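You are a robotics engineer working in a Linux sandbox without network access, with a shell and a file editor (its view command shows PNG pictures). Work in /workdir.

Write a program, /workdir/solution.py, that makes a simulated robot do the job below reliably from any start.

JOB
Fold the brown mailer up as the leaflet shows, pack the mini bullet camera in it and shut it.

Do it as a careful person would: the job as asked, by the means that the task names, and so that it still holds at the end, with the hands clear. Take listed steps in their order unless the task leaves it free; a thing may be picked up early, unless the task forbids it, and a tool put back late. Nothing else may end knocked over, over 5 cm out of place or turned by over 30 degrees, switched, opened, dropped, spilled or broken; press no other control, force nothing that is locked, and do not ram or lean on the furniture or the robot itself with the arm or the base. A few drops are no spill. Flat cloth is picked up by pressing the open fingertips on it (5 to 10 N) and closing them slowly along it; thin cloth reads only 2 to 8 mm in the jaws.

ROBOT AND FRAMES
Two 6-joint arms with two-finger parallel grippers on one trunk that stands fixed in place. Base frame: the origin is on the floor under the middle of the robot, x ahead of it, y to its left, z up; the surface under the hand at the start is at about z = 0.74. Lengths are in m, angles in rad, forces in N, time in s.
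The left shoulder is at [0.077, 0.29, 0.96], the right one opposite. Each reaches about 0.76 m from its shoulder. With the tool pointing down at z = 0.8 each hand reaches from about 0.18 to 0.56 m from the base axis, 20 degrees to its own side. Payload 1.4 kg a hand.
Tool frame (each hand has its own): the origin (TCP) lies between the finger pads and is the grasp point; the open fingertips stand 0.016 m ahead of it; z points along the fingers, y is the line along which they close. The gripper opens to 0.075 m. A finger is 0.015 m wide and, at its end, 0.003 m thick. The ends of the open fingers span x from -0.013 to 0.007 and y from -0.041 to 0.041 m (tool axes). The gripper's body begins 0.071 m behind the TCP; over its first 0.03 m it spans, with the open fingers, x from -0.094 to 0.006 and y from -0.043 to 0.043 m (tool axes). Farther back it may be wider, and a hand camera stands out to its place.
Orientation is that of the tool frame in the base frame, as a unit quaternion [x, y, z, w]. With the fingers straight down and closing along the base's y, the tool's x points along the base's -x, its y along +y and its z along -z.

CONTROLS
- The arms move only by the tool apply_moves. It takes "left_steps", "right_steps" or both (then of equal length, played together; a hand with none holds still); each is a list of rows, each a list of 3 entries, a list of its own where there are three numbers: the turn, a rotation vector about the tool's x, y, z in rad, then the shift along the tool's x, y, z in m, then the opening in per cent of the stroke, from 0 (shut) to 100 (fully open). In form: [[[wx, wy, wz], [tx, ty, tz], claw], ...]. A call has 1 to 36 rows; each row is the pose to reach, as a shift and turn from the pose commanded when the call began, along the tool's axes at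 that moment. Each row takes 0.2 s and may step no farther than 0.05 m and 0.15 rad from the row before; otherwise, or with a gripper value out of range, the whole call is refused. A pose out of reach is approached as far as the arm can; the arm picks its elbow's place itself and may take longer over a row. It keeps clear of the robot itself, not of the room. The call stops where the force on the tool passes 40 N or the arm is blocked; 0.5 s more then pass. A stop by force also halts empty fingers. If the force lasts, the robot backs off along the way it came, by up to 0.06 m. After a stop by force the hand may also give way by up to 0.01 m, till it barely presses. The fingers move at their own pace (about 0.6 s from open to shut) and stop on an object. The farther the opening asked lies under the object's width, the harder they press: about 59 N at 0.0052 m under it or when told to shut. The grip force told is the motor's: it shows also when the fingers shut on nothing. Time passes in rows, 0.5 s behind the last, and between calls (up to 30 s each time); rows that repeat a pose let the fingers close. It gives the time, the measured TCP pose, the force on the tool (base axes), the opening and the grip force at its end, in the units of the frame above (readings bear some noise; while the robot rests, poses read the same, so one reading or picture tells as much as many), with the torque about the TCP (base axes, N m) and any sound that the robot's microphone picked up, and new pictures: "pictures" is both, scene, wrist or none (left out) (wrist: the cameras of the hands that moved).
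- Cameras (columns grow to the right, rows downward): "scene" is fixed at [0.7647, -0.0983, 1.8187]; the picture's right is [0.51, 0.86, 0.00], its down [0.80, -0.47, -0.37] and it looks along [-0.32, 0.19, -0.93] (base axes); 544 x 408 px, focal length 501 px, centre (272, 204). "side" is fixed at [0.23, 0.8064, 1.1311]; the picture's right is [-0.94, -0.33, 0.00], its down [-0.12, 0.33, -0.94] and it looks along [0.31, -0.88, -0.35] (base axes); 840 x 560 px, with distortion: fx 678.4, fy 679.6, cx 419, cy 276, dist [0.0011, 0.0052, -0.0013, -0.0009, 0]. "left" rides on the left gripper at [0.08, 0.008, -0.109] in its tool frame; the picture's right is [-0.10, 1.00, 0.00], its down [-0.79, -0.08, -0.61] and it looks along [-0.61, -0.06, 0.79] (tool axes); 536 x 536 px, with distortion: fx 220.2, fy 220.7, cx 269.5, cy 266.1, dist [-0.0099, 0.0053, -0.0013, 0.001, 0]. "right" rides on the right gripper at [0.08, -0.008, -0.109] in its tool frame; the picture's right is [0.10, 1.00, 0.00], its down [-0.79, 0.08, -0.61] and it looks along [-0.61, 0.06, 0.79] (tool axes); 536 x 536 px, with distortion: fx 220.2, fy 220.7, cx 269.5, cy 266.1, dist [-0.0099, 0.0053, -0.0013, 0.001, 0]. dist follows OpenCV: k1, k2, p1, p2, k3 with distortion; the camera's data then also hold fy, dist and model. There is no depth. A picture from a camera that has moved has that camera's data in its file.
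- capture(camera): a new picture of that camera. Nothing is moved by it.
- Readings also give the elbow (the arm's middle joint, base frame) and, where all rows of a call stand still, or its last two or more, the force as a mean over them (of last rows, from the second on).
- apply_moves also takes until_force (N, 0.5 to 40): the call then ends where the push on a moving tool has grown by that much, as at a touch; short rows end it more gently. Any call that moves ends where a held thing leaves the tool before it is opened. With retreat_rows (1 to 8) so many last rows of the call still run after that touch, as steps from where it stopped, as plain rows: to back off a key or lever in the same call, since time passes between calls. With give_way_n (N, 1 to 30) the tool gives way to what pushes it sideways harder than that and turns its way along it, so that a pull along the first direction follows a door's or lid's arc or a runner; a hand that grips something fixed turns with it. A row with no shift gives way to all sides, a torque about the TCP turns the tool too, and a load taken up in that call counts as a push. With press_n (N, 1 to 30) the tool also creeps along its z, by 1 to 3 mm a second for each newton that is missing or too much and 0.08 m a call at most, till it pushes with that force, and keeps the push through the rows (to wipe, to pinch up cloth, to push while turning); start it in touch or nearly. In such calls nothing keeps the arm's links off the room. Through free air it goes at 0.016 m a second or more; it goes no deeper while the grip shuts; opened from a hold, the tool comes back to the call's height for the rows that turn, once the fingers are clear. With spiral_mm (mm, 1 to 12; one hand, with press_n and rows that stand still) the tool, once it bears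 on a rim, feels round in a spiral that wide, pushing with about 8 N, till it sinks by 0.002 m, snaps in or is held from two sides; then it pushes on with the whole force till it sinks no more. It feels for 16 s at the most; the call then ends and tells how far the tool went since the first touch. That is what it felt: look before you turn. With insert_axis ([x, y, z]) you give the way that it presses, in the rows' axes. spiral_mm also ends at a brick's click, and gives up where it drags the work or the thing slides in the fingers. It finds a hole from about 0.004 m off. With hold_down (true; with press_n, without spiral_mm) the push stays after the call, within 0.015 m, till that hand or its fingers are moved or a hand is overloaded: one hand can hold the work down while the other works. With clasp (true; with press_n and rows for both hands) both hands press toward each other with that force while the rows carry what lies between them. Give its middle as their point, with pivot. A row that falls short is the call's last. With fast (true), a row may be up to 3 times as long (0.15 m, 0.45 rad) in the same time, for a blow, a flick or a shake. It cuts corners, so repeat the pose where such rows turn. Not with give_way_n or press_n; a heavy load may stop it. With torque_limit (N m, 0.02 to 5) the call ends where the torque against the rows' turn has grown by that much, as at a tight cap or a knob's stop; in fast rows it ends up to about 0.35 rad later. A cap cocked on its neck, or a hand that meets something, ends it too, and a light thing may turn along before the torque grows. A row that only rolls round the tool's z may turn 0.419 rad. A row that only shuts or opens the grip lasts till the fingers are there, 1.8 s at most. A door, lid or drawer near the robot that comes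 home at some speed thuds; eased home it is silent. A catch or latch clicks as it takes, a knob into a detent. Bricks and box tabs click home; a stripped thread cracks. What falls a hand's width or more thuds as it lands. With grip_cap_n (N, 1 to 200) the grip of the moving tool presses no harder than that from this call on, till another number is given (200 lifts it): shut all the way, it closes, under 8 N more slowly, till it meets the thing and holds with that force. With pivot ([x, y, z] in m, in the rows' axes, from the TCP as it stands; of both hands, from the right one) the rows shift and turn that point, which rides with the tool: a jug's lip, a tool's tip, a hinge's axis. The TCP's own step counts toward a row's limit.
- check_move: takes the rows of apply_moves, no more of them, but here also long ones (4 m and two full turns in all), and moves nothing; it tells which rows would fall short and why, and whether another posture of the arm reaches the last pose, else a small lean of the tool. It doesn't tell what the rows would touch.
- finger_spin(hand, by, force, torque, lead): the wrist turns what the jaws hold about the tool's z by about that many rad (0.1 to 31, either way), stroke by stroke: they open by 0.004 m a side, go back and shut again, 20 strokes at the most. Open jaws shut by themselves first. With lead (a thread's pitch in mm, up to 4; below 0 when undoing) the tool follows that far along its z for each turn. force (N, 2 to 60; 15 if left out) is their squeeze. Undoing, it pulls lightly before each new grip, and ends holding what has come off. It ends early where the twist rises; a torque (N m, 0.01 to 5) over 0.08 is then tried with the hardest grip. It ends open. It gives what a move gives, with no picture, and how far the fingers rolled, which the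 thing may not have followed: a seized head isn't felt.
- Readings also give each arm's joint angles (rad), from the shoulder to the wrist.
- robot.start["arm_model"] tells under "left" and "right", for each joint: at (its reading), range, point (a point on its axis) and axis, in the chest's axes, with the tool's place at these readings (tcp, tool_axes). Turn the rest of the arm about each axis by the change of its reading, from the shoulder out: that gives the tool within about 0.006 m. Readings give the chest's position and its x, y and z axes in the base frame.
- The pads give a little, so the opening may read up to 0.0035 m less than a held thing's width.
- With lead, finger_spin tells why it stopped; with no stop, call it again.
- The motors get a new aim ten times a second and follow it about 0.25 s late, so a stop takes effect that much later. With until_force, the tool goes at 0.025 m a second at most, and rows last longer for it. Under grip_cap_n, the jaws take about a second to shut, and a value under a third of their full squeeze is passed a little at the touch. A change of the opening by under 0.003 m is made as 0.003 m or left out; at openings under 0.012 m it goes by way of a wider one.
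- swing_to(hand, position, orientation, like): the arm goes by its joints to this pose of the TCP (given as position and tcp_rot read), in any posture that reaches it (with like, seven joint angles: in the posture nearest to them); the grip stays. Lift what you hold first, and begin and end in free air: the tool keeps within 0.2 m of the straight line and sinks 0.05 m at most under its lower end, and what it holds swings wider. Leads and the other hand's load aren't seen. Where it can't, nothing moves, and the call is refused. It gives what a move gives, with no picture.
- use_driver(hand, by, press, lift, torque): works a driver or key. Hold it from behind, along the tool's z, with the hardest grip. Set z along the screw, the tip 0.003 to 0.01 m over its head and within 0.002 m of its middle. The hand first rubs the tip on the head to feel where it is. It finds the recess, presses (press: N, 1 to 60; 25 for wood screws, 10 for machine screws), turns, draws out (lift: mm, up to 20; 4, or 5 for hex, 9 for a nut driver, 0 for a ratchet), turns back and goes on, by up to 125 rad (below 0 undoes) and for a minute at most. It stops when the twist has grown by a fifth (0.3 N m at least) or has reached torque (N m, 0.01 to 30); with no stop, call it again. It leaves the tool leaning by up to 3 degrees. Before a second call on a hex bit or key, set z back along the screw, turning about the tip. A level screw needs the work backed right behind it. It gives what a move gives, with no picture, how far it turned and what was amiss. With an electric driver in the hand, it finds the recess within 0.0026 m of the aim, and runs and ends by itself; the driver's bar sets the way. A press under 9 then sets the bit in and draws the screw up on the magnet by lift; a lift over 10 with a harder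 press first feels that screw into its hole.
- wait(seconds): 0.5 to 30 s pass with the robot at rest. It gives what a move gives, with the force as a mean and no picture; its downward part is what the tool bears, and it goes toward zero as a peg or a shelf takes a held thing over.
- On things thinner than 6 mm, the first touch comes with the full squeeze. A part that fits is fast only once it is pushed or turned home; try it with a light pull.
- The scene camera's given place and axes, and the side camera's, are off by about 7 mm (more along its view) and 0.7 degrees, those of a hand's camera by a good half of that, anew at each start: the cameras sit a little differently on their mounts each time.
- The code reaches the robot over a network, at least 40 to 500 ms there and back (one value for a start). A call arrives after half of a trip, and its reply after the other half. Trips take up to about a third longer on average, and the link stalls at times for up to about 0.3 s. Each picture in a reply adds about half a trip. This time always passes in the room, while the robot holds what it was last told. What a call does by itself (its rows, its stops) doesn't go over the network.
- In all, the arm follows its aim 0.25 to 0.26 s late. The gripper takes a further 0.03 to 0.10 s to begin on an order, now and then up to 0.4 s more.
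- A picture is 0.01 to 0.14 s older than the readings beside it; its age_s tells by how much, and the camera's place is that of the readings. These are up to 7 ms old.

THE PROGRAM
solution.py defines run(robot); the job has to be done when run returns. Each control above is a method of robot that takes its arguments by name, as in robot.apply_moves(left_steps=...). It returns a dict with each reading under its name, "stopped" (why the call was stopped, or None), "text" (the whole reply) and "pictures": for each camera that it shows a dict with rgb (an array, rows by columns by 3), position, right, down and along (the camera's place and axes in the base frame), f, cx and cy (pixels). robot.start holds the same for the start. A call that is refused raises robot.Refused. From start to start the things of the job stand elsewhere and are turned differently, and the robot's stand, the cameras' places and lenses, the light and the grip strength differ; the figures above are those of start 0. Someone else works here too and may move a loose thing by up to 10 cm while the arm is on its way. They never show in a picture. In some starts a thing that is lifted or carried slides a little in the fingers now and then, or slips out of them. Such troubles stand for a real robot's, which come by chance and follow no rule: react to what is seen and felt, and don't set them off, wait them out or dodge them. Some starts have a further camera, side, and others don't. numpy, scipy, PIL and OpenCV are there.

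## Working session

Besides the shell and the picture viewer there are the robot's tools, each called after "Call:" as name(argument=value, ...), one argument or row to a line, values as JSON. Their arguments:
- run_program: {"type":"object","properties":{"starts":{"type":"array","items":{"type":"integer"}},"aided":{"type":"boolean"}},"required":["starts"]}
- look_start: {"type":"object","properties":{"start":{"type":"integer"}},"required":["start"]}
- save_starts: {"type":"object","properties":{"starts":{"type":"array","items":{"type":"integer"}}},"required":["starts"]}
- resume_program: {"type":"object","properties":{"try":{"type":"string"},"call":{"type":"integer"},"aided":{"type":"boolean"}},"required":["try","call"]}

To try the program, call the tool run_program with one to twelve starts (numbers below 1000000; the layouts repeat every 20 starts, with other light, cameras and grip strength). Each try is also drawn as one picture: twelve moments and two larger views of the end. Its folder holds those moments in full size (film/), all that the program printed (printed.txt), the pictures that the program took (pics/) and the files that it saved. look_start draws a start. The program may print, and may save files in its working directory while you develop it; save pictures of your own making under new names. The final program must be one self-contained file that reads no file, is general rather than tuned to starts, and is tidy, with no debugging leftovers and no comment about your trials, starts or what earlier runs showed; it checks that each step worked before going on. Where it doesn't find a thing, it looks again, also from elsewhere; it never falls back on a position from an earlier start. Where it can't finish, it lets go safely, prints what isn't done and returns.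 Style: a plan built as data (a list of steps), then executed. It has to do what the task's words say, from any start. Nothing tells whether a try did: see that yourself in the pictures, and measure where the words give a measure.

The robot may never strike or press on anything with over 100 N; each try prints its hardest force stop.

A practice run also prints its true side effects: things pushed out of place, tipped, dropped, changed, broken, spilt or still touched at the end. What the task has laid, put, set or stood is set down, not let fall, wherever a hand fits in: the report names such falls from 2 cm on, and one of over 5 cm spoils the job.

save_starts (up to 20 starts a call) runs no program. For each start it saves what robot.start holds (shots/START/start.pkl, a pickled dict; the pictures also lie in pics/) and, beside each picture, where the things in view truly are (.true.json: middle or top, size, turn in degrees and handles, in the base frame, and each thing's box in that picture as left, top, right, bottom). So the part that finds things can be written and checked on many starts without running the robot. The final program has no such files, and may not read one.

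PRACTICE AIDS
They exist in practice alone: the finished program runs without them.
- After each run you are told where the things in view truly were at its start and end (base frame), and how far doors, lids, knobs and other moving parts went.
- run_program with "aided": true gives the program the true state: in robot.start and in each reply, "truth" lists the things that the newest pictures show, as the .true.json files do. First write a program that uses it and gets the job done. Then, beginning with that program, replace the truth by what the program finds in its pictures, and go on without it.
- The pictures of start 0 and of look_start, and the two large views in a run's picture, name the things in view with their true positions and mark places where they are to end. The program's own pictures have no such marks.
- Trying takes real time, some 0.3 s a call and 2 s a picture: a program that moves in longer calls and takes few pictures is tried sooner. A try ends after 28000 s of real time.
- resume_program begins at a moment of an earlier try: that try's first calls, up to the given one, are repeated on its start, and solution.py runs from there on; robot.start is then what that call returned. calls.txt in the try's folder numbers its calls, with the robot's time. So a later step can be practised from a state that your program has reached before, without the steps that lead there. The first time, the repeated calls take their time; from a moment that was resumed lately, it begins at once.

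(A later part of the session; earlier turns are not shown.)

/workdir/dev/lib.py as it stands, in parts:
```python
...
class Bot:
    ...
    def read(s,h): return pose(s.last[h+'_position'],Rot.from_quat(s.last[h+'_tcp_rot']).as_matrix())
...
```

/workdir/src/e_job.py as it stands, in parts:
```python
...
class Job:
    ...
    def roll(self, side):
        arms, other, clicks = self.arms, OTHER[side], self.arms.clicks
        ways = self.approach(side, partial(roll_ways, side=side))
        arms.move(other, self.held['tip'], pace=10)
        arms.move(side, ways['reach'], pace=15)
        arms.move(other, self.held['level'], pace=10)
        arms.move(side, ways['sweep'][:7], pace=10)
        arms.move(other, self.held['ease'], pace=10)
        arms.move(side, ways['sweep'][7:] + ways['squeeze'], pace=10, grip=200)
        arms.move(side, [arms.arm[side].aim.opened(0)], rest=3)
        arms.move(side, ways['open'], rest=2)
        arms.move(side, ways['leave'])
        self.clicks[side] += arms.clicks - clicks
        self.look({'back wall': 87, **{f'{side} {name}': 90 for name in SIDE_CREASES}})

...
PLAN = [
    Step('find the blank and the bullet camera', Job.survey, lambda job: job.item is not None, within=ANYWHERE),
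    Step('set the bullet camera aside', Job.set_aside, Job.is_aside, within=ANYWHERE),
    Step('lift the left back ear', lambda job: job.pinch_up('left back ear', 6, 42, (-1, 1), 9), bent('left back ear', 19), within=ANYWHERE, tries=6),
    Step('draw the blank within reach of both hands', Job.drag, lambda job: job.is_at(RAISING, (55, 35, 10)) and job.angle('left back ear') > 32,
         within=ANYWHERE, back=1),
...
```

```bash
cd /workdir && cat dev/devjob.py dev/build.py dev/dry.py dev/brief.py dev/show.py dev/calls.py dev/h.py dev/p.py dev/push.py dev/crop.py
```

```text
# ================================================================ development wrapper
import pickle,time,traceback
OPT=dict(oracle=False,first=0,last=99,peek=(),split=99,cams=('side',),noside=False)
def short(n): return ''.join(w[0] for w in n.split())
def fmt(v,d=0): return ' '.join('%.*f'%(d,x) for x in np.ravel(v)).replace('-0 ','0 ')
def why(side,ways,around=None):
    around=around or Obstacles(FURNITURE); o=[]
    for k,p in ways.items():
        Q=np.array([sum(motor_joints(side,g)) for g in p]); M=np.minimum(Q-LOWER,UPPER-Q); i,j=np.unravel_index(M.argmin(),M.shape)
        o.append('%s[%d] j%d%s %.2f r%.0f'%(k,i,j+1,'+' if UPPER[j]-Q[i,j]<Q[i,j]-LOWER[j] else '-',M[i,j],around.room(side,p)))
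    return ' | '.join(o)
class Dev:
    out=None
    def __init__(s,r): s.r=r; s.n=0; s.log=[]; s.looks=[]; s.start=r.start; s.Refused=r.Refused; s.truth={}; s.item=None; s.step=-1; s.take(r.start); s.shots=0
    def say(s,*a): print(*a,file=s.out,flush=True)
    def take(s,o):
        for t in o.get('truth',[]):
            n=t['name'].replace('brown mailer ','')
            if n=='brown mailer': s.truth['mailer']=np.array([t['centre'][0]*1e3,t['centre'][1]*1e3,(t['yaw']+270)%360-180]); s.z=t['centre'][2]*1e3
            elif 'now' in t: s.truth[n]=np.array([t['now']]); s.fresh.add(n)
            elif 'camera' in n: s.item=t
    fresh=set(); z=741
    def __getattr__(s,k):
        f=getattr(s.r,k)
        def g(**a):
            s.n+=1; o=f(**a)
            if o.get('pictures') or k=='capture': s.take(o); s.shots+=1
            o2={x:y for x,y in o.items() if x!='pictures'}; o2['shot']=s.shots; o2['pictures']={n:{x:y for x,y in p.items() if x!='rgb'} for n,p in o.get('pictures',{}).items()}
            s.last=o2; s.log.append(dict(n=s.n,k=k,a=a,o=o2,step=s.step))
            for l in o['text'].split('\n'):
                if any(w in l for w in('click','thud','crack','sound','HIT')): s.say('   heard #%d:'%s.n,l[:100])
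            if o.get('stopped'): s.say('   stop #%d:'%s.n,o['stopped'][:100])
            return o
        return g
    def state(s): return ' '.join('%s=%.0f'%(short(n),s.truth[n][0]) for n in CREASES if n in s.truth and abs(s.truth[n][0]-s.shown.get(n,0))>1.5 and not s.shown.update({n:s.truth[n][0]}))+' @'+fmt(s.truth.get('mailer',[]))+(' z%.0f'%s.z if s.z>742.5 else '')
    shown={}
def plain(x):
    if isinstance(x,Aim): return ('Aim',vars(x))
    if isinstance(x,(Arm,Belief)): return (type(x).__name__,plain(vars(x)))
    if isinstance(x,dict): return {k:plain(v) for k,v in x.items()}
    if isinstance(x,list): return [plain(v) for v in x]
    if isinstance(x,tuple) and len(x)==2 and callable(x[1]): return ('hold',(x[0],x[1].__name__))
    return x
def unplain(x):
    if isinstance(x,tuple) and x and isinstance(x[0],str):
        if x[0]=='Aim': return Aim(**x[1])
        if x[0]=='hold': return (x[1][0],globals()[x[1][1]])
        if x[0] in('Arm','Belief'): c=globals()[x[0]]; o=c.__new__(c); vars(o).update(unplain(x[1])); return o
    if isinstance(x,dict): return {k:unplain(v) for k,v in x.items()}
    if isinstance(x,list): return [unplain(v) for v in x]
    return x
def instrument(job,D):
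    E,A=job.eyes,job.arms; look,take,move,item=E.look,E.take,A.move,E.item
    def take2(names):
        D.fresh=set(); D.taken={}
        for n in names:
            v=take([n]); D.taken[n]=(v[0] if v else None,{**{k:x for k,x in A.reading.items() if k not in('truth','text')},**D.last})
        E.views={n:v for n,(v,_) in D.taken.items() if v}; return list(E.views.values())
    def look2(names,slid,bent,*a):
        before=plain(E.belief); t=time.process_time(); ok=True
        try: look(names,slid,bent,*a)
        except Trouble:
            ok=False
            if not OPT['oracle']: raise
        finally:
            b=E.belief; T=D.truth; err={n:b[n][0]-T[n][0] for n in CREASES if n in T and n in D.fresh}; bad={n:e for n,e in err.items() if abs(e)>3}
            D.looks.append(dict(step=D.step,n=D.n,before=before,after=plain(b),slid=slid,bent=bent,truth=dict(T),fresh=set(D.fresh),item=D.item,readings={n:r for n,(v,r) in D.taken.items()}))
            D.say('  L%d #%d %s q%.2f %.0fs |'%(len(D.looks)-1,D.n,''.join(n[0] for n in names),agreement(b,list(E.views.values()))[1] if E.views else 1,time.process_time()-t),D.state() if T else ' '.join('%s=%.0f'%(short(n),b[n][0]) for n in CREASES if abs(b[n][0])>3)+' @'+fmt(b['mailer']),
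                  ('| d '+fmt(b['mailer']-T['mailer'])+' '+' '.join('%s%+.0f'%(short(n),e) for n,e in bad.items())) if T else '','' if ok else 'UNCLEAR')
            if OPT['oracle']:
                for n,e in bad.items():
                    if abs(e)>5: E.belief=E.belief.changed(n,T[n]); E.belief.loosen(n,2)
                if np.abs(b['mailer']-T['mailer']).max()>22: E.belief=E.belief.changed('mailer',T['mailer']); D.say('   POSE FIXED')
    def item2(*a):
        F=item(*a); t=D.item
        D.looks.append(dict(step=D.step,n=D.n,after=plain(E.belief),item=t,args=a,readings={n:r for n,(v,r) in D.taken.items()}))
        D.say('  I%d item'%(len(D.looks)-1),None if F is None else fmt([*F[:2,3],heading(F)]),'true',t and fmt([*np.multiply(t['centre'],1e3),t['yaw']])); return F
    def move2(side,path,*a,**k):
        if D.step in OPT['peek'] and len(path)>OPT['split']:
            n=OPT['split']
            for i in range(0,len(path),n): move2(side,path[i:i+n],*a,**{**k,**({'rest':0} if i+n<len(path) else {})})
            return
        move(side,path,*a,**k)
        if D.step in OPT['peek'] and k.get('pace')!=45:
            for c in OPT['cams']: D.capture(camera=side if c=='hand' else c)
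            I=inverse(job.mailer.frame); T=I@A.tool(side); C=I@A.arm[side].aim.tool; r=A.reading
            D.say('    #%d %s'%(D.n,side[0]),'tip',fmt(place(T,TIP)),'err',fmt(place(T,TIP)-place(C,TIP)),'F',fmt(I[:3,:3]@r.get(side+'_mean force',r[side+'_contact_force'])),'w%.0f g%.0f |'%(A.width(side),r[side+'_grip_force']),D.state())
    E.take,E.look,E.item,A.move=take2,look2,item2,move2
    hold=job.hold; depth=[0]
    def wrap(i,step):
        def done(j):
            if D.step!=i and D.out:
                pickle.dump(plain(dict(n=D.n,step=i,truth=D.truth,belief=E.belief,fixed=E.fixed,arm=A.arm,job={k:v for k,v in vars(j).items() if k not in('arms','eyes') and not callable(v)})),open('state_%d_%d.pkl'%(i,D.n),'wb'))
            if D.step!=i: D.say('S%d #%d %s'%(i,D.n,step.goal))
            D.step=i; return step.done(j)
        def act(j):
            try: step.act(j)
            except Exception as e: D.say('   TROUBLE #%d'%D.n,repr(e)[:200]); raise
        return replace(step,done=done,act=act)
    return [wrap(i,s) for i,s in enumerate(PLAN)]
def run(robot):
    D=Dev(robot); D.out=open('dev.txt','w'); job=Job(D); first=OPT['first']
    if OPT['noside']: job.eyes.fixed=['scene']
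    if STATE:
        st=unplain(pickle.loads(STATE)); D.n=st['n']; D.truth=st['truth']; job.eyes.belief=st['belief']; job.eyes.fixed=st['fixed']; job.arms.arm=st['arm']; vars(job).update(st['job']); first=st['step']
    plan=instrument(job,D); plan=[s if i>=first else replace(s,done=lambda j,s=s:D.step<0 or s.done(j)) for i,s in enumerate(plan)][:OPT['last']+1]
    try:
        left=execute(job,plan)
        if 'experiment' in globals(): experiment(job,D)
        D.say('END',[s.goal for s in left][:1]); print('left',[s.goal for s in left][:1]); job.back_off()
    except Exception: D.say(traceback.format_exc()[-900:]); print('exception at step',D.step)
    finally: pickle.dump(dict(calls=D.log,looks=D.looks),open('log.pkl','wb'))
"""build.py ["key=value, ..."] [state.pkl] [experiment.py]: makes a dev solution.py;  build.py final: the tidy one"""
import sys,glob,py_compile,pickle
src='\n\n'.join(open(f).read() for f in sorted(glob.glob('/workdir/src/*.py')))
if sys.argv[1:]!=['final']:
    st=[open(a,'rb').read() for a in sys.argv[2:] if a.endswith('.pkl')]; st=st[0] if st else None
    if st: print('resume at call',pickle.loads(st)['n'])
    src+='\n\n'+open('/workdir/dev/devjob.py').read()+'\nOPT.update(dict(%s))\nSTATE=%r\n'%(sys.argv[1] if len(sys.argv)>1 else '',st)
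    src+=''.join(open(a).read() for a in sys.argv[2:] if a.endswith('.py'))
open('/workdir/solution.py','w').write(src)
py_compile.compile('/workdir/solution.py',doraise=True)
"""dry.py [layouts]: runs the plan on a robot that just goes where it is told; reports reach and room."""
exec(open('/workdir/dev/h.py').read())
class Dry:
    class Refused(Exception): pass
    def __init__(s,st):
        s.T={h:read_tool(st,h) for h in SIDES}; s.w={h:75. for h in SIDES}; s.start=s.reply(); s.start['pictures']={'scene':0}; s.rows=0; s.click=''
    def reply(s,text=''):
        r={'stopped':None,'text':text,'pictures':{}}
        for h in SIDES: r.update({h+'_position':s.T[h][:3,3]/1e3,h+'_tcp_rot':Rotation.from_matrix(s.T[h][:3,:3]).as_quat(),h+'_width':max(s.w[h],40)/1e3,h+'_grip_force':0,h+'_contact_force':np.zeros(3)})
        return r
    def apply_moves(s,grip_cap_n=None,**k):
        for key,rows in k.items():
            h=key.split('_')[0]; w,t,c=rows[-1]; s.T[h]=s.T[h]@rigid(np.multiply(t,1e3),turn(*np.degrees(w))[:3,:3]); s.w[h]=c*.75; s.rows+=len(rows)
        return s.reply()
    def swing_to(s,**k): return s.reply()
def dry(n):
    st=pickle.load(open(f'/workdir/shots/{n}/start.pkl','rb')); it=[t for t in json.load(open(f'/workdir/shots/{n}/pics/000_scene.true.json'))['things'] if 'camera' in t['name']][0]
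    R=Dry(st); job=Job(R); E,A=job.eyes,job.arms; notes={}; cur=[0]; looks=[0]
    E.take=lambda names:[]
    def fb(*a): E.belief=E.belief.changed('mailer',LAY[n])
    def look(names,slid,bent,*a):
        looks[0]+=len(names)
        for k,v in bent.items(): E.belief=E.belief.changed(k,v)
    E.find_blank,E.look=fb,look; E.item=lambda *a:job.item if job.item is not None else shift(*np.multiply(it['centre'][:2],1e3),TABLE_Z)@turn(z=it['yaw'])
    A.tool=lambda side:A.arm[side].aim.tool
    mv=A.move
    def move(side,path,*a,**k):
        m=reach_margin(side,path); o=OTHER[side]; r=Obstacles(FURNITURE,balls(o,A.arm[o].aim,True)).room(side,path); e=notes.setdefault(cur[0],[9,99]); e[0]=min(e[0],m); e[1]=min(e[1],r); mv(side,path,*a,**k)
    A.move=move
    def wrap(i,s):
        def act(j):
            if 'click' in s.goal: j.clicks[s.goal.split()[2]]=2
            s.act(j)
        def done(j): cur[0]=i; return s.done(j)
        return replace(s,act=act,done=done)
    t=time.time()
    try: left=execute(job,[wrap(i,s) for i,s in enumerate(PLAN)])
    except Trouble as e: left=PLAN[cur[0]:]; print('  ',e)
    return '%d %s rows %d pics %d %.0fs | '%(n,[s.goal for s in left][:1],R.rows,looks[0],time.time()-t)+' '.join('S%d:%.2f/%.0f'%(i,*e) for i,e in notes.items() if e[0]<.08 or e[1]<8)
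import multiprocessing as mp
with mp.Pool(2) as p:
    for l in p.imap(dry,[int(a) for a in sys.argv[1:]] or range(20)): print(l,flush=True)
"""brief.py run [first step] [last step]: dev.txt without the looks that show nothing new"""
import sys,glob,re
a=int(sys.argv[2]) if len(sys.argv)>2 else 0; z=int(sys.argv[3]) if len(sys.argv)>3 else 99
for d in sorted(glob.glob('/workdir/runs/%s_start%s'%(*sys.argv[1].split('s'),'*')[:2])):
    print('==',d.split('/')[-1]); o=''; step=0; pose=None
    for l in open(d+'/dev.txt'):
        l=l.rstrip(); m=re.match(r'S(\d+) #(\d+)',l)
        if m:
            step=int(m[1])
            if a<=step<=z: o+='\nS%s#%s'%m.groups()
            continue
        if not a<=step<=z: continue
        m=re.match(r'  L(\d+) #(\d+) (\w+) q([\d.]+) (\d+)s \|(.*)@(\S+ \S+ \S+)( z\d+)? *(?:\| d (\S+ \S+ \S+))?(.*)',l)
        if m:
            p=[float(x) for x in m[7].split()]; moved=pose is None or max(abs(x-y) for x,y in zip(p,pose))>4
            extra=m[10].strip(); q=float(m[4])
            if m[6].strip() or moved or extra or q<.8 or m[8]:
                o+=' [L%s %s%s%s%s%s]'%(m[1],m[6].strip(),' @'+m[7] if moved else '',m[8] or '',' q%.2f'%q if q<.8 else '',' ERR '+extra if extra else '')
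                if moved: pose=p
            continue
        if 'heard' in l: o+=' <%s>'%' '.join(re.findall('click|thud|crack',l)); continue
        if '   stop #' in l: o+=' <%s %s>'%(l.split(':')[0].strip(),'left-tool' if 'left the tool' in l else 'force' if 'force' in l else 'blocked'); continue
        o+=' {%s}'%l.strip()[:110]
    print(o.strip())
"""show.py run look... : the pictures of these looks with the fitted edges"""
exec(open('/workdir/dev/p.py').read())
L=load(sys.argv[1]); O=[]
for i in sys.argv[2:]:
    b=unplain(L['looks'][int(i)]['after'])
    for v in views_of(L,int(i)): im=draw(v,b,380); cv2.putText(im,'L%s %s'%(i,v.name),(3,12),0,.4,(0,255,255)); O.append(im)
sheet(O,4)
"""calls.py run first last: the readings of these calls, in the mailer's frame as last believed"""
exec(open('/workdir/dev/p.py').read())
L=load(sys.argv[1]); a,z=int(sys.argv[2]),int(sys.argv[3])
for c in L['calls']:
    if a<=c['n']<=z and c['k']!='capture':
        b=unplain([l for l in L['looks'] if l['n']<c['n']][-1]['after']); I=inverse(b.mailer.frame); o=c['o']
        h='left' if 'left_steps' in c['a'] or c['a'].get('hand')=='left' else 'right'; T=I@chain(h,b.arm_joints(h,o))[0]; w=o[h+'_width']*1e3
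        print('#%d'%c['n'],h[0],c['k'][:2],'rows',len(c['a'].get(h+'_steps',[])),'tips',fmt(place(T,TIP+(0,w/2,0)),1),'/',fmt(place(T,TIP-(0,w/2,0)),1),'w%.1f g%.0f'%(w,o[h+'_grip_force']),'F',fmt(I[:3,:3]@o[h+'_contact_force']),o['stopped'] or '')
"""Harness: loads src/*.py and the dev wrapper into one namespace."""
import os; os.environ['OMP_NUM_THREADS']=os.environ['OPENBLAS_NUM_THREADS']='1'
import sys,copy,pickle,glob,time,json,numpy as np
for _f in sorted(glob.glob('/workdir/src/*.py'))+['/workdir/dev/devjob.py']: exec(compile(open(_f).read(),_f,'exec'),globals())
LAY=[(401,100,10),(338,140,-38),(272,145,-11),(380,175,27),(336,168,12),(297,50,-5),(384,150,22),(422,157,32),(282,57,-18),(405,43,27),(301,111,16),(365,201,10),(325,133,-12),(249,291,-17),(415,76,-34),(379,108,-35),(341,141,-12),(399,140,35),(321,131,30),(349,166,5)]
def mailer_at(x,y,yaw,ang={}): return Mailer(shift(x,y,TABLE_Z)@turn(z=yaw)).folded(ang)
def flat(w): return [g for v in w.values() for g in v]
def rank(side,make,around,n=3,**ch):
    R=[]
    for v in product(*ch.values()):
        p=flat(make(**dict(zip(ch,v)))); m,r=reach_margin(side,p),around.room(side,p); R.append((round(float(min(m/.15,r/15)),1),round(float(m),2),round(r),v))
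    return sorted(R,key=lambda r:-r[0])[:n]
BOX={'front wall':88,'back wall':90,**{f'{h} {n}':90 for h in SIDES for n in('front ear','back ear','outer wall','wall top','inner wall')}}
def obst(m,other=None): return Obstacles(FURNITURE+m.blocks(),*([balls(*other,True)] if other else []))
def nearest(side,path,m,other=None,skip=()):
    R=[]
    for i,g in enumerate(path):
        B=balls(side,g)
        for n,(F,lo,hi) in zip(['table','stand']+list(PANELS),FURNITURE+m.blocks()):
            if n in skip: continue
            p=place(inverse(F),B[:,:3]); d=np.linalg.norm(p-np.clip(p,lo,hi),axis=1)-B[:,3]; R.append((round(d.min()),i,int(d.argmin()),n))
        if other:
            C=balls(*other,True); d=np.linalg.norm(B[:,None,:3]-C[:,:3],axis=2)-B[:,3:]-C[:,3]-10; R.append((round(d.min()),i,tuple(map(int,np.unravel_index(d.argmin(),d.shape))),'arm'))
    return sorted(R,key=lambda r:r[0])[0]
"""Perception dev helpers."""
exec(open('/workdir/dev/h.py').read())
import json
def truth_belief(things,b=None):
    b=b or Belief()
    for t in things:
        n=t['name'].replace('brown mailer ','')
        if n=='brown mailer': b=b.changed('mailer',[t['centre'][0]*1e3,t['centre'][1]*1e3,t['yaw']+90])
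        elif 'now' in t: b=b.changed(n,t['now'])
    return b
def draw(view,b,size=420,half=None):
    p=view.reading['pictures'][view.name]; K=np.vstack([np.c_[np.diag(view.focal),view.centre],(0,0,1)])
    im=cv2.undistort(p['rgb'],K,np.array(p.get('dist',np.zeros(5)),float))[...,::-1]; im=(255*(im/255.)**.8).astype('u1'); im[view.blind>0]=im[view.blind>0]*.6+(70,0,0)
    e,m=view.marks(b); px=view.project(view.frame(b),b.mailer.corners()); H,W=im.shape[:2]; lo=np.clip(px.min(0)-15,0,[W,H]); hi=np.clip(px.max(0)+15,0,[W,H]); c=(lo+hi)/2; z=size/max((hi-lo).max(),60)
    im=cv2.warpAffine(im,np.array([[z,0,size/2-c[0]*z],[0,z,size/2-c[1]*z]]),(size,size),flags=cv2.INTER_CUBIC)
    for q,o,k in zip((e.pixels-c)*z+size/2,e.outer,m): cv2.circle(im,tuple(np.round(q*16).astype(int)),16,((0,200,0) if o else (255,255,0)) if k>0 else ((0,0,255) if o else (255,0,255)),-1,cv2.LINE_AA,4)
    return im
def sheet(O,cols=4):
    O=O+[O[0]*0]*(-len(O)%min(cols,len(O))); cv2.imwrite('/workdir/dev/m.png',np.vstack([np.hstack(O[i:i+cols]) for i in range(0,len(O),cols)]))
def load(run):
    d=glob.glob('/workdir/runs/%s_start%s'%(*str(run).split('s'),'*')[:2])[0]
    L=pickle.load(open(d+'/log.pkl','rb')); L['dir']=d
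    caps=[c for c in L['calls'] if c['k']=='capture']; F=sorted(f for f in glob.glob(d+'/pics/*.png') if not os.path.basename(f).startswith('000_'))
    F.sort(key=lambda f:int(os.path.basename(f).split('_')[0]))
    L['file']={c['o']['shot']:f for c,f in zip(caps,F[len(F)-len(caps):])}
    return L
def views_of(L,i):
    O=[]
    for n,r in L['looks'][i]['readings'].items():
        f=L['file'][r['shot']]; assert f.endswith(n+'.png'),(f,n)
        O.append(View(n,{**r,'pictures':{n:{**r['pictures'][n],'rgb':cv2.imread(f)[...,::-1].copy()}}}))
    return O
"""quasi-static: how far a path pushes a flap, given errors"""
exec(open('/workdir/dev/h.py').read())
DENSE=np.array([(np.interp(z,(-71,16),(xr,xt)),y*np.interp(z,(-71,16),(2,1)),z) for z in np.arange(16,-50,-1.5) for xt,xr in zip(np.linspace(5,-9,7),np.linspace(6,-60,7)) for y in(-3,0,3)])
def touches(m,name,pts):
    F=m.carried(name); p=place(inverse(F),pts); P=SLABS.planes[list(PANELS).index(name)]
    return np.any(np.all(p@P[:,:3].T+P[:,3]<0.3,axis=1))
def pushed(m,name,path,err=(0,0,0),walls=None,sub=5):
    a=m.angles[name]; rest=a; top=a; log=[]; G=[p.toward(q,(i+1)/sub) for p,q in zip(path,path[1:]) for i in range(sub)]
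    for k,g in enumerate(G):
        pts=place(shift(*m.frame[:3,:3]@np.array(err,float))@g.tool,DENSE); st=lambda a:m.folded({name:a,**(walls(a) if walls else {})})
        if touches(st(a),name,pts):
            while a<175 and touches(st(a),name,pts): a+=1.5
        else:
            while a>rest and not touches(st(a-1.5),name,pts): a-=1.5
        top=max(top,a); rest=max(rest,KEPT*(top-ELASTIC))
        if k%sub==sub-1: log.append(round(a))
    return log
"""crop.py run cam x y z half zoom idx... : crops pictures round a base point (mm)"""
import sys,json,glob,numpy as np,cv2
run,cam=sys.argv[1:3]; P=np.array(sys.argv[3:6],float)/1e3; half=int(sys.argv[6]); zoom=float(sys.argv[7]); cols=int(sys.argv[8])
F=sorted(glob.glob(f'/workdir/runs/{run}_*/pics/*_{cam}.png')); idx=[int(i) for i in sys.argv[9:]] or range(len(F)); O=[]
for i in idx:
    j=json.load(open(F[i][:-4]+'.json')); d=P-j['position']; z=d@j['along']; u=j['cx']+j['f']*(d@j['right'])/z; v=j['cy']+j['f']*(d@j['down'])/z
    im=cv2.warpAffine(cv2.imread(F[i]),np.array([[zoom,0,(half-u)*zoom],[0,zoom,(half*.8-v)*zoom]]),(int(2*half*zoom),int(1.6*half*zoom)),flags=cv2.INTER_CUBIC)
    im=(255*(im/255.)**.75).astype('u1'); cv2.putText(im,F[i][-12:-4],(3,12),0,.4,(0,255,255)); O.append(im)
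O+=[O[0]*0]*(-len(O)%min(cols,len(O))); cv2.imwrite('/workdir/dev/m.png',np.vstack([np.hstack(O[i:i+cols]) for i in range(0,len(O),cols)]))
```

```bash
cd /workdir && python3 dev/brief.py 066s2 && grep -n "S13" -A22 runs/066_start2/dev.txt | cut -c1-220 | head -40; ls runs/066_start2
```

```text
== 066_start2
S0#0 {I0 item 390 -123 44 true 378 -123 761 -137}
S1#11 {I1 item 395 -119 44 true 378 -123 761 -137} {I2 item 421 -411 176 true 409 -410 761 180}
S2#23 [L3  @272 145 -11] [L4 lbe=30]
S3#43 [L6 lbe=49 @306 81 42]
S4#58 [L8 bw=33 lbe=70 @329 34 0] [L10 lbe=29 @396 28 -11]
S5#91 [L11 bw=68] <stop #103 blocked> {TROUBLE #103 Trouble('the left arm was stopped: stopped in row 4 (left hand): the arm was blocked (hand on som} [L12  @404 28 -14] [L13 bw=66] [L14 fw=17]
S6#127 [L18 fw=86 lfe=-12 rfe=-12 ERR rbe-3]
S7#172 [L20 bw=63 @416 22 -2] [L24 fw=69 lfe=-9 rfe=-9]
S8#216 [L26 fw=86 lfe=3 ERR fw-13 lfe+78] [L28 lfe=18 @421 4 -1] [L30 fw=78 lfe=82 ERR lfe+5]
S9#262 [L32 bw=56 lbe=86]
S10#276 [L34  ERR liw+3] [L35  ERR liw+4] [L36 rfe=81 ERR lwt-4 liw+4]
S11#307 [L37  ERR lwt-4 liw+5] [L38 bw=52 rbe=87 ERR lwt-4 liw+5]
S12#321 [L39  ERR lwt-4 liw+6] [L40 fw=87 ERR lwt-4 liw+3]
S13#333 [L42 bw=92 rbe=85] [L43  ERR lwt-3] [L44 bw=86 lfe=84 low=60 lwt=62 liw=51 llw=28 rbe=92 @409 -5 6 ERR lwt+15 liw+48 llw-3 rbe-5] [L45 fw=84 bw=68 lfe=82 low=46 lwt=48 liw=42 rbe=87 q0.77 ERR bw+18 l+13 low+6 lwt+9 liw+11 rbe+6] [L46  ERR lwt-3] [L47 low=38 @417 -46 8 ERR lwt-7 liw+4] [L49 fw=83 bw=62 @420 22 -2] [L51 bw=90 low=36] [L52 llw=7 ERR l+3 liw-4 llw+14] [L53 fw=87 bw=84 lfe=83 lbe=82 low=49 lwt=57 liw=49 rbe=81 @425 34 -6 ERR lbe+6 lwt+11 liw-12 rbe+5] [L54 lwt=47 liw=41 llw=16 rbe=79 ERR liw+9] [L55 fw=79 lfe=82 lbe=86 liw=52 rbe=71 rlw=-2 @441 44 -15 z743 ERR fw+3 lwt-13 liw+13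 rbe+4] {END ['roll the left side over its ears']}
57:S13 #333 roll the left side over its ears
58-  L41 #342 ssr q0.94 0s |  @422 5 0 | d 7 -3 -1  
59-  L42 #349 ssl q0.97 1s | bw=92 rbe=85 @423 6 0 | d 7 -4 -1  
60-  L43 #353 ssl q0.98 0s |  @423 6 0 | d 7 -3 -1 lwt-3 
61-  L44 #367 sslr q0.93 3s | bw=86 lfe=84 low=60 lwt=62 liw=51 llw=28 rbe=92 @409 -5 6 | d 7 -5 -0 lwt+15 liw+48 llw-3 rbe-5 
62-  L45 #375 ssl q0.77 4s | fw=84 bw=68 lfe=82 low=46 lwt=48 liw=42 rbe=87 @410 -4 6 | d 6 -3 -1 bw+18 l+13 low+6 lwt+9 liw+11 rbe+6 
63-  L46 #379 ssl q0.97 0s |  @410 -4 6 | d 6 -4 -1 lwt-3 
64-  L47 #392 sslr q0.96 5s | low=38 @417 -46 8 | d 6 -3 -1 lwt-7 liw+4 
65-  L48 #397 ssl q0.96 0s |  @417 -46 8 | d 6 -4 -1  
66-  L49 #409 sslr q0.96 0s | fw=83 bw=62 @420 22 -2 | d 6 -3 -0  
67-  L50 #414 ssr q0.93 0s |  @420 22 -2 | d 6 -3 -0  
68-  L51 #421 ssl q0.96 1s | bw=90 low=36 @420 23 -2 | d 6 -3 -1  
69-  L52 #425 ssl q0.97 0s | llw=7 @420 23 -2 | d 6 -3 -1 l+3 liw-4 llw+14 
70-  L53 #439 sslr q0.96 2s | fw=87 bw=84 lfe=83 lbe=82 low=49 lwt=57 liw=49 rbe=81 @425 34 -6 | d 6 -6 -0 lbe+6 lwt+11 liw-12 rbe+5 
71-  L54 #444 ssl q0.97 0s | lwt=47 liw=41 llw=16 rbe=79 @429 35 -8 | d 6 -4 -1 liw+9 
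72-  L55 #458 sslr q0.94 2s | fw=79 lfe=82 lbe=86 liw=52 rbe=71 rlw=-2 @441 44 -15 z743 | d 6 -9 -1 fw+3 lwt-13 liw+13 rbe+4 
73-END ['roll the left side over its ears']
calls.txt
dev.txt
film
film.png
log.pkl
pics
printed.txt
solution.py
state_0_0.pkl
state_10_276.pkl
state_11_307.pkl
state_12_321.pkl
state_13_333.pkl
state_1_11.pkl
state_2_23.pkl
state_3_43.pkl
state_4_58.pkl
state_5_91.pkl
state_6_127.pkl
state_7_172.pkl
state_8_216.pkl
state_9_262.pkl
```

```bash
cd /workdir && cat > dev/y2.py <<'E'
PLAN[13]=replace(PLAN[13],tries=1)
E
python3 dev/build.py "oracle=True,last=13,peek=(13,),split=2,cams=('side',)" runs/066_start2/state_13_333.pkl dev/y2.py
```

```text
resume at call 333
```

Call:
resume_program(
  try="066_start2",
  call=333,
  aided=true,
)

```text
start 2: the program ran to its end; ended at 528 s after 85 calls; force stops 0; side effects: none; picture: runs/067_start2/film.png
truly, at the start (base frame, m): brown mailer middle [0.272, 0.145, 0.741], turned -101.0 degrees; mini bullet camera middle [0.378, -0.123, 0.761], turned -137.0 degrees; brown mailer inside top [0.276, 0.144, 0.743], turned -101.0 degrees; brown mailer left outer wall middle [0.295, 0.265, 0.741], turned to -0.0 degrees (shut 90.0, open 0.0); brown mailer left wall top middle [0.301, 0.297, 0.741], turned to 0.0 degrees (shut 90.0, open 0.0); brown mailer left back ear middle [0.373, 0.241, 0.741], turned to 0.0 degrees (shut 90.0, open 0.0); brown mailer left inner wall middle [0.307, 0.328, 0.741], turned to 0.0 degrees (shut 90.0, open 0.0); brown mailer left front ear middle [0.213, 0.272, 0.741], turned to -0.0 degrees (shut 90.0, open 0.0); brown mailer back wall middle [0.354, 0.13, 0.741], turned to -0.0 degrees (shut 90.0, open 0.0); brown mailer front wall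 middle [0.191, 0.161, 0.741], turned to 0.0 degrees (shut 90.0, open 0.0); brown mailer left lid wing middle [0.453, 0.216, 0.741], turned to 0.0 degrees (shut 90.0, open 0.0); brown mailer lid middle [0.433, 0.114, 0.741], turned to -0.0 degrees (shut 90.0, open 0.0); brown mailer right back ear middle [0.331, 0.018, 0.741], turned to 0.0 degrees (shut 90.0, open 0.0); brown mailer right outer wall middle [0.249, 0.025, 0.741], turned to -0.0 degrees (shut 90.0, open 0.0); brown mailer right front ear middle [0.17, 0.049, 0.741], turned to -0.0 degrees (shut 90.0, open 0.0); brown mailer tuck flap middle [0.51, 0.1, 0.741], turned to -0.0 degrees (shut 90.0, open 0.0)
truly, at the end (base frame, m): brown mailer middle [0.412, 0.003, 0.741], turned -89.0 degrees; mini bullet camera middle [0.409, -0.41, 0.761], turned 180.0 degrees; brown mailer inside top [0.416, 0.003, 0.743], turned -89.0 degrees; brown mailer left inner wall middle [0.41, 0.19, 0.742], turned to -0.0 degrees (shut 90.0, open 0.0); brown mailer right inner wall middle [0.415, -0.184, 0.742], turned to 0.1 degrees (shut 90.0, open 0.0); brown mailer right wall top middle [0.414, -0.152, 0.742], turned to 0.1 degrees (shut 90.0, open 0.0); brown mailer left wall top middle [0.411, 0.158, 0.742], turned to 0.9 degrees (shut 90.0, open 0.0); brown mailer right front ear middle [0.381, -0.092, 0.77], turned to 78.1 degrees (shut 90.0, open 0.0); brown mailer left front ear middle [0.379, 0.098, 0.77], turned to 76.5 degrees (shut 90.0, open 0.0); brown mailer right outer wall middle [0.414, -0.12, 0.742], turned to 0.0 degrees (shut 90.0, open 0.0); brown mailer left outer wall middle [0.411, 0.125, 0.742], turned to 0.0 degrees (shut 90.0, open 0.0); brown mailer left lid wing middle [0.508, 0.107, 0.844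], turned to -0.8 degrees (shut 90.0, open 0.0); brown mailer right lid wing middle [0.51, -0.099, 0.844], turned to 0.1 degrees (shut 90.0, open 0.0); brown mailer right back ear middle [0.456, -0.09, 0.776], turned to 80.3 degrees (shut 90.0, open 0.0); brown mailer left back ear middle [0.454, 0.095, 0.776], turned to 86.2 degrees (shut 90.0, open 0.0); brown mailer front wall middle [0.357, 0.002, 0.77], turned to 86.8 degrees (shut 90.0, open 0.0)
truly, parts that move: brown mailer left outer wall turns from 90 (shut) to 0 (open) degrees: -0 at the start, -2.2 to 3.5 on the way, 0 at the end; brown mailer left wall top turns from 90 (shut) to 0 (open) degrees: 0 at the start, 0 to 1.8 on the way, 0.9 at the end; brown mailer left back ear turns from 90 (shut) to 0 (open) degrees: 0 at the start, 0 to 157.1 on the way, 86.2 at the end; brown mailer left inner wall turns from 90 (shut) to 0 (open) degrees: 0 at the start, 0 to 0 on the way, -0 at the end; brown mailer left front ear turns from 90 (shut) to 0 (open) degrees: -0 at the start, -31.2 to 148.4 on the way, 76.5 at the end; brown mailer back wall turns from 90 (shut) to 0 (open) degrees: -0 at the start, -0.2 to 129.9 on the way, 67.6 at the end; brown mailer front wall turns from 90 (shut) to 0 (open) degrees: 0 at the start, 0 to 148 on the way, 86.8 at the end; brown mailer left lid wing turns from 90 (shut) to 0 (open) degrees: 0 at the start, -14.7 to 0.1 on the way, -0.8 at the end
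left ['click the left tabs into their slots']
```

```bash
cd /workdir && cut -c1-200 runs/067_start2/dev.txt
```

```text
S13 #333 click the left tabs into their slots
    #340 l tip 15 61 97 err 0 1 -1 F 0 0 -2 w0 g41 | fw=87 bw=52 lfe=82 lbe=86 rfe=81 rbe=87 @422 5 0
  L0 #354 ssr q0.93 0s |  @422 5 0 | d 7 -3 -1  
    #356 r tip 49 -92 88 err 0 1 -0 F 6 2 -0 w36 g0 |  @422 5 0
    #358 r tip 51 -90 44 err -1 2 0 F -1 -1 1 w36 g0 |  @422 5 0
    #360 r tip 49 -91 40 err -3 0 -3 F -2 -1 4 w2 g54 |  @423 6 0
    #362 r tip 38 -91 38 err -2 0 -4 F 4 0 9 w2 g54 | bw=68 @423 6 0
    #364 r tip 25 -92 30 err -5 0 -6 F 2 2 12 w2 g54 | bw=84 @423 6 0
    #366 r tip 18 -94 24 err -7 -2 -9 F 1 0 16 w2 g54 | bw=92 @423 6 0
  L1 #369 ssl q0.98 1s |  @423 6 0 | d 7 -3 -1  
  L2 #378 ssl q0.97 0s |  @423 6 0 | d 7 -4 -1 rwt-3 
    #380 l tip -2 84 90 err -2 -1 -3 F -3 2 0 w0 g42 |  @423 6 0
    #382 l tip -3 84 71 err -3 -1 -1 F 2 0 1 w0 g41 |  @423 6 0
    #384 l tip 0 85 71 err 0 0 -1 F -1 0 1 w0 g42 |  @423 6 0
    #386 l tip -1 86 56 err -1 1 -1 F 1 -1 1 w0 g42 |  @423 6 0
    #388 l tip -12 93 39 err -12 8 -14 F 1 0 4 w0 g42 | lfe=77 @421 5 1
    #390 l tip -14 95 38 err -14 10 -15 F 1 0 15 w0 g42 |  @421 5 1
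    #392 l tip -18 98 33 err -18 13 -20 F 1 0 24 w0 g41 |  @421 5 1
    #394 l tip -19 101 31 err -19 16 -22 F 3 -2 31 w0 g41 |  @421 5 1
    #396 l tip -9 87 109 err -2 1 -3 F 0 1 -1 w0 g41 |  @421 5 1
  L3 #400 sslr q0.85 1s |  @421 5 1 | d 6 -4 -0 lfe+4 
END ['click the left tabs into their slots']
    #402 l tip -3 88 109 err 1 0 0 F 0 0 0 w20 g0 |  @421 5 1
    #404 l tip -12 91 133 err 0 1 -1 F 0 1 -1 w20 g0 |  @421 5 1
    #406 l tip -19 92 164 err 2 0 -1 F 0 0 -1 w20 g0 |  @421 5 1
    #412 r tip -15 -93 75 err 0 0 -1 F 2 1 -0 w30 g0 | bw=68 rfe=78 rbe=80 @412 3 1
```

```bash
cd /workdir && sed -i "s/first=st\['step'\]/first=OPT['first'] or st['step']/" dev/devjob.py && cat > dev/y2.py <<'E'
PLAN[12]=replace(PLAN[12],tries=1)
E
python3 dev/build.py "oracle=True,first=12,last=12,peek=(12,),split=2,cams=('side',)" runs/066_start2/state_13_333.pkl dev/y2.py
```

```text
resume at call 333
```

Call:
resume_program(
  try="066_start2",
  call=333,
  aided=true,
)

```text
start 2: the program ran to its end; ended at 541 s after 107 calls; force stops 0; side effects: none; picture: runs/068_start2/film.png
truly, at the start (base frame, m): brown mailer middle [0.272, 0.145, 0.741], turned -101.0 degrees; mini bullet camera middle [0.378, -0.123, 0.761], turned -137.0 degrees; brown mailer inside top [0.276, 0.144, 0.743], turned -101.0 degrees; brown mailer left outer wall middle [0.295, 0.265, 0.741], turned to -0.0 degrees (shut 90.0, open 0.0); brown mailer left wall top middle [0.301, 0.297, 0.741], turned to 0.0 degrees (shut 90.0, open 0.0); brown mailer left back ear middle [0.373, 0.241, 0.741], turned to 0.0 degrees (shut 90.0, open 0.0); brown mailer left inner wall middle [0.307, 0.328, 0.741], turned to 0.0 degrees (shut 90.0, open 0.0); brown mailer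 left front ear middle [0.213, 0.272, 0.741], turned to -0.0 degrees (shut 90.0, open 0.0); brown mailer back wall middle [0.354, 0.13, 0.741], turned to -0.0 degrees (shut 90.0, open 0.0); brown mailer front wall middle [0.191, 0.161, 0.741], turned to 0.0 degrees (shut 90.0, open 0.0); brown mailer left lid wing middle [0.453, 0.216, 0.741], turned to 0.0 degrees (shut 90.0, open 0.0); brown mailer lid middle [0.433, 0.114, 0.741], turned to -0.0 degrees (shut 90.0, open 0.0); brown mailer right back ear middle [0.331, 0.018, 0.741], turned to 0.0 degrees (shut 90.0, open 0.0); brown mailer right outer wall middle [0.249, 0.025, 0.741], turned to -0.0 degrees (shut 90.0, open 0.0); brown mailer right front ear middle [0.17, 0.049, 0.741], turned to -0.0 degrees (shut 90.0, open 0.0); brown mailer tuck flap middle [0.51, 0.1, 0.741], turned to -0.0 degrees (shut 90.0, open 0.0)
truly, at the end (base frame, m): brown mailer middle [0.423, 0.005, 0.741], turned -92.0 degrees; mini bullet camera middle [0.409, -0.41, 0.761], turned 180.0 degrees; brown mailer inside top [0.427, 0.005, 0.743], turned -92.0 degrees; brown mailer right inner wall middle [0.417, -0.181, 0.742], turned to 0.0 degrees (shut 90.0, open 0.0); brown mailer left wall top middle [0.427, 0.134, 0.79], turned to 52.5 degrees (shut 90.0, open 0.0); brown mailer right wall top middle [0.418, -0.15, 0.742], turned to -0.0 degrees (shut 90.0, open 0.0); brown mailer left inner wall middle [0.426, 0.109, 0.808], turned to 44.4 degrees (shut 90.0, open 0.0); brown mailer left outer wall middle [0.427, 0.117, 0.764], turned to 51.3 degrees (shut 90.0, open 0.0); brown mailer right front ear middle [0.386, -0.087, 0.772], turned to 80.9 degrees (shut 90.0, open 0.0); brown mailer left front ear middle [0.392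, 0.1, 0.772], turned to 81.6 degrees (shut 90.0, open 0.0); brown mailer right outer wall middle [0.419, -0.117, 0.742], turned to 0.5 degrees (shut 90.0, open 0.0); brown mailer right lid wing middle [0.517, -0.101, 0.844], turned to -0.7 degrees (shut 90.0, open 0.0); brown mailer left lid wing middle [0.513, 0.103, 0.848], turned to 31.0 degrees (shut 90.0, open 0.0); brown mailer right back ear middle [0.463, -0.088, 0.776], turned to 84.1 degrees (shut 90.0, open 0.0); brown mailer left back ear middle [0.468, 0.095, 0.776], turned to 86.4 degrees (shut 90.0, open 0.0); brown mailer front wall middle [0.366, 0.007, 0.77], turned to 82.6 degrees (shut 90.0, open 0.0)
truly, parts that move: brown mailer left outer wall turns from 90 (shut) to 0 (open) degrees: -0 at the start, -0 to 90.6 on the way, 51.3 at the end; brown mailer left wall top turns from 90 (shut) to 0 (open) degrees: 0 at the start, 0 to 93.6 on the way, 52.5 at the end; brown mailer left back ear turns from 90 (shut) to 0 (open) degrees: 0 at the start, 0 to 94 on the way, 86.4 at the end; brown mailer left inner wall turns from 90 (shut) to 0 (open) degrees: 0 at the start, 0 to 86.2 on the way, 44.4 at the end; brown mailer left front ear turns from 90 (shut) to 0 (open) degrees: -0 at the start, -0 to 92.9 on the way, 81.6 at the end; brown mailer back wall turns from 90 (shut) to 0 (open) degrees: -0 at the start, -0 to 92.6 on the way, 68 at the end; brown mailer front wall turns from 90 (shut) to 0 (open) degrees: 0 at the start, 0 to 86.8 on the way, 82.6 at the end; brown mailer left lid wing turns from 90 (shut) to 0 (open) degrees: 0 at the start, -5.7 to 63.9 on the way, 31 at the end
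left ['roll the left side over its ears']
```

```bash
cd /workdir && cut -c1-200 runs/068_start2/dev.txt | sed -n 10,60p
```

```text
  L1 #370 ssl q0.97 1s |  @424 6 -1 | d 6 -4 -0 rwt-3 
  L2 #378 ssl q0.98 0s | rbe=85 @424 6 -1 | d 6 -3 -0 lwt-3 
    #380 l tip -10 235 56 err -2 0 -0 F -1 -1 1 w0 g37 |  @424 6 -1
    #382 r tip 23 -99 27 err -3 -1 -5 F 3 2 5 w2 g54 | row=9 @422 4 -1 z756
    #384 l tip -11 195 13 err -3 1 -3 F 2 1 -1 w0 g37 |  @422 4 -1 z756
    #386 r tip 18 -95 24 err -7 -2 -8 F -5 -2 21 w2 g54 | low=11 lwt=6 liw=5 row=1 @421 5 0
    #388 l tip -9 173 63 err -1 -1 -2 F 3 2 -1 w0 g37 | low=34 lwt=8 liw=8 @421 5 0
    #390 l tip -9 140 90 err -1 0 -2 F 3 1 -1 w0 g37 | lfe=84 lbe=88 low=56 @421 5 0
    #392 l tip -8 99 101 err 0 1 -0 F 1 2 0 w0 g36 | lfe=88 low=80 llw=-3 @421 5 0
    #394 l tip -8 86 96 err -1 0 -1 F 2 3 1 w10 g0 | low=88 lwt=11 liw=11 llw=-6 @421 5 0
    #396 r tip 25 -95 30 err -4 -2 -5 F -3 -2 6 w2 g54 | bw=86 lfe=90 lbe=90 low=90 lwt=9 liw=7 llw=-1 @420 4 0
    #398 l tip -5 79 74 err -5 -2 0 F -3 1 3 w56 g0 | lwt=37 liw=13 rbe=96 @406 -7 10
    #400 l tip -3 74 52 err -1 1 -0 F -1 1 4 w57 g1 | lwt=89 liw=10 @407 -6 9
    #402 l tip 8 85 37 err 13 13 10 F -3 5 7 w40 g4 | lwt=93 liw=66 llw=9 rbe=91 @413 -3 5
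   stop #403: stopped in row 3 (left hand): the held thing left the tool; the commanded pose is now the measured o
    #405 r tip 25 -95 31 err -4 -2 -5 F 1 -1 5 w2 g53 | low=89 lwt=91 liw=62 llw=51 rbe=82 @429 6 -5
    #407 l tip 13 84 26 err 20 5 14 F 0 1 7 w25 g3 | fw=84 liw=70 llw=59 @429 6 -5
    #408 l tip 13 84 26 err 20 5 14 F 0 1 7 w25 g3 |  @429 6 -5
    #410 l tip 13 84 27 err 21 -3 17 F -4 6 9 w19 g50 | lfe=93 lbe=94 low=91 lwt=82 liw=83 llw=64 @430 7 -5
    #412 l tip 13 84 27 err 21 -3 17 F -3 6 9 w19 g45 | lwt=80 liw=86 @430 7 -6
    #414 l tip -2 86 13 err 6 -1 3 F -1 1 2 w34 g1 | lfe=89 lbe=89 low=89 lwt=86 liw=78 @430 7 -5
    #416 l tip -52 91 65 err -6 4 -4 F 2 -1 -2 w34 g0 | fw=83 lfe=82 lbe=86 low=56 lwt=55 liw=46 rbe=84 @423 5 -2
  L3 #420 sslr q0.95 3s |  @423 5 -2 | d 7 -4 -0 lwt-4 liw+4 
END ['roll the left side over its ears']
    #422 l tip -61 97 60 err -9 4 -5 F 0 -1 0 w54 g0 |  @423 5 -2
    #424 l tip -69 96 86 err -6 3 -3 F 1 0 -2 w54 g0 |  @423 5 -2
    #426 l tip -80 95 117 err -4 3 -2 F 0 0 -1 w54 g0 |  @423 5 -2
    #433 r tip -16 -94 75 err -3 0 -1 F 2 1 -1 w30 g0 | bw=68 liw=44 @423 5 -2
```

```bash
cd /workdir && ls runs/068_start2/pics | tr '\n' ' '; python3 dev/crop.py 068 side 430 60 800 130 1.5 4 -16 -15 -14 -13 -12 -11 -10 -9 -8 -7 -6 -5
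```

```text
377_right.json 377_right.png 384_side.json 384_side.png 398_scene.json 398_scene.png 399_side.json 399_side.png 400_right.json 400_right.png 402_side.json 402_side.png 404_side.json 404_side.png 406_side.json 406_side.png 408_side.json 408_side.png 410_side.json 410_side.png 412_side.json 412_side.png 413_scene.json 413_scene.png 414_side.json 414_side.png 415_left.json 415_left.png 421_scene.json 421_scene.png 422_side.json 422_side.png 423_left.json 423_left.png 425_side.json 425_side.png 427_side.json 427_side.png 429_side.json 429_side.png 431_side.json 431_side.png 433_side.json 433_side.png 435_side.json 435_side.png 437_side.json 437_side.png 439_side.json 439_side.png 441_side.json 441_side.png 443_side.json 443_side.png 445_side.json 445_side.png 447_side.json 447_side.png 450_side.json 450_side.png 452_side.json 452_side.png 453_side.json 453_side.png 456_side.json 456_side.png 458_side.json 458_side.png 460_side.json 460_side.png 462_side.json 462_side.png 463_scene.json 463_scene.png 464_side.json 464_side.png 465_left.json 465_left.png 466_right.json 466_right.png 468_side.json 468_side.png 470_side.json 470_side.png 472_side.json 472_side.png 479_side.json 479_side.png 
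```

View /workdir/dev/m.png

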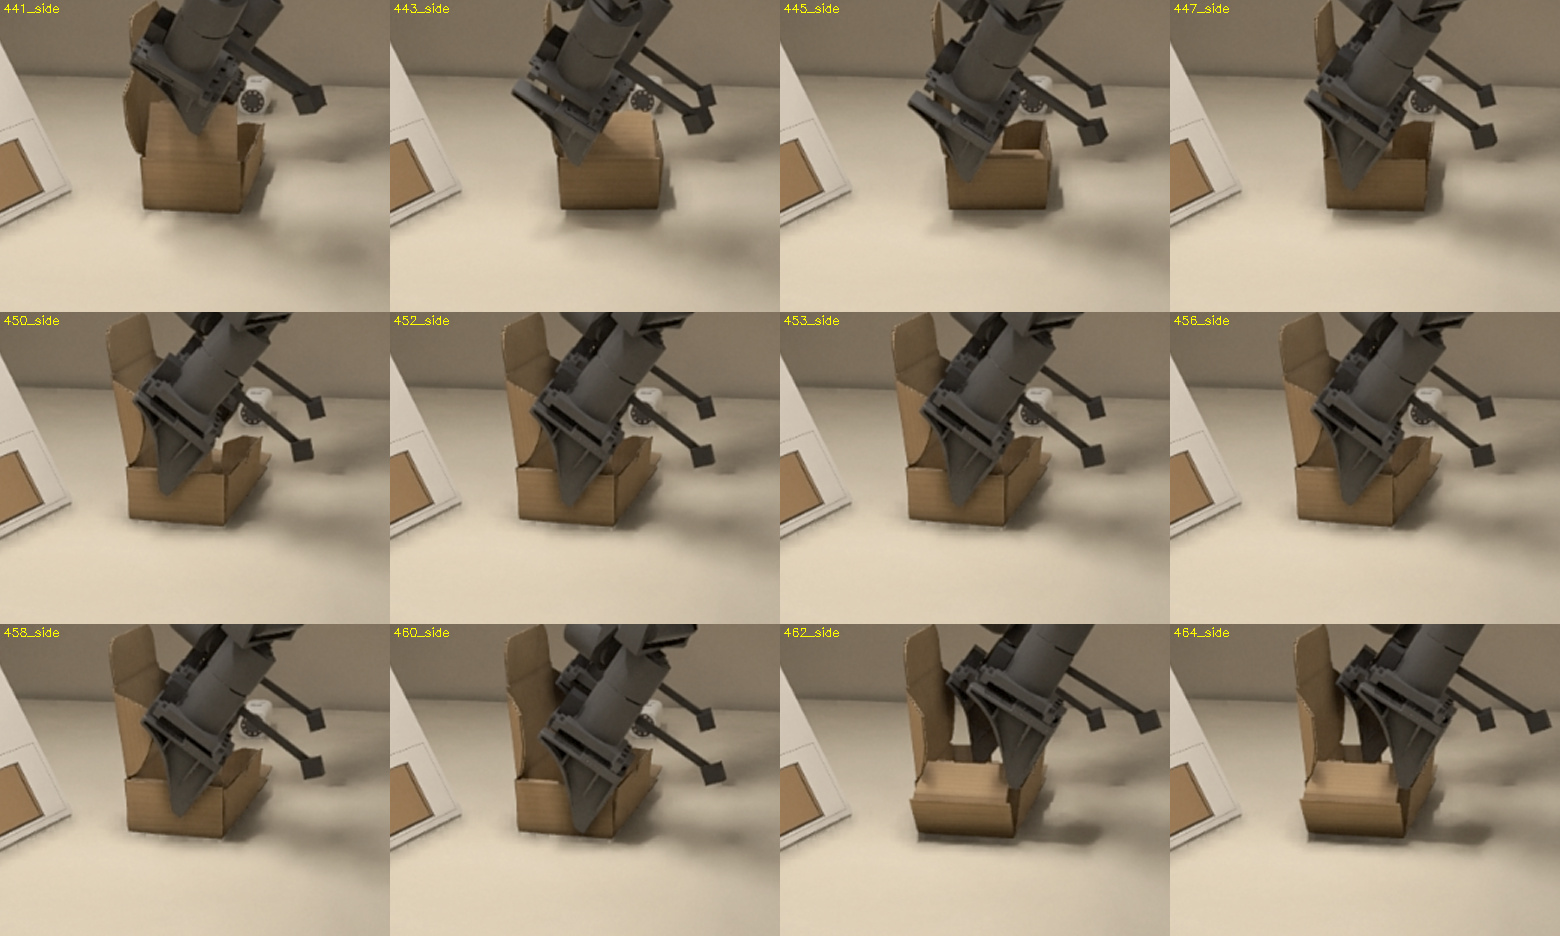

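```bash
cd /workdir && python3 - <<'E'
s=open('src/e_job.py').read()
s=s.replace("ways['sweep'][:7], pace=10)","ways['sweep'][:11], pace=10)").replace("ways['sweep'][7:] + ways['squeeze']","ways['sweep'][11:] + ways['squeeze']")
open('src/e_job.py','w').write(s)
E
cat > dev/y2.py <<'E'
for i in (12,13,14,15): PLAN[i]=replace(PLAN[i],tries=1)
E
python3 dev/build.py "oracle=True,first=12,last=15,peek=(12,14),split=1,cams=('side',)" runs/066_start2/state_13_333.pkl dev/y2.py
```

```text
resume at call 333
```

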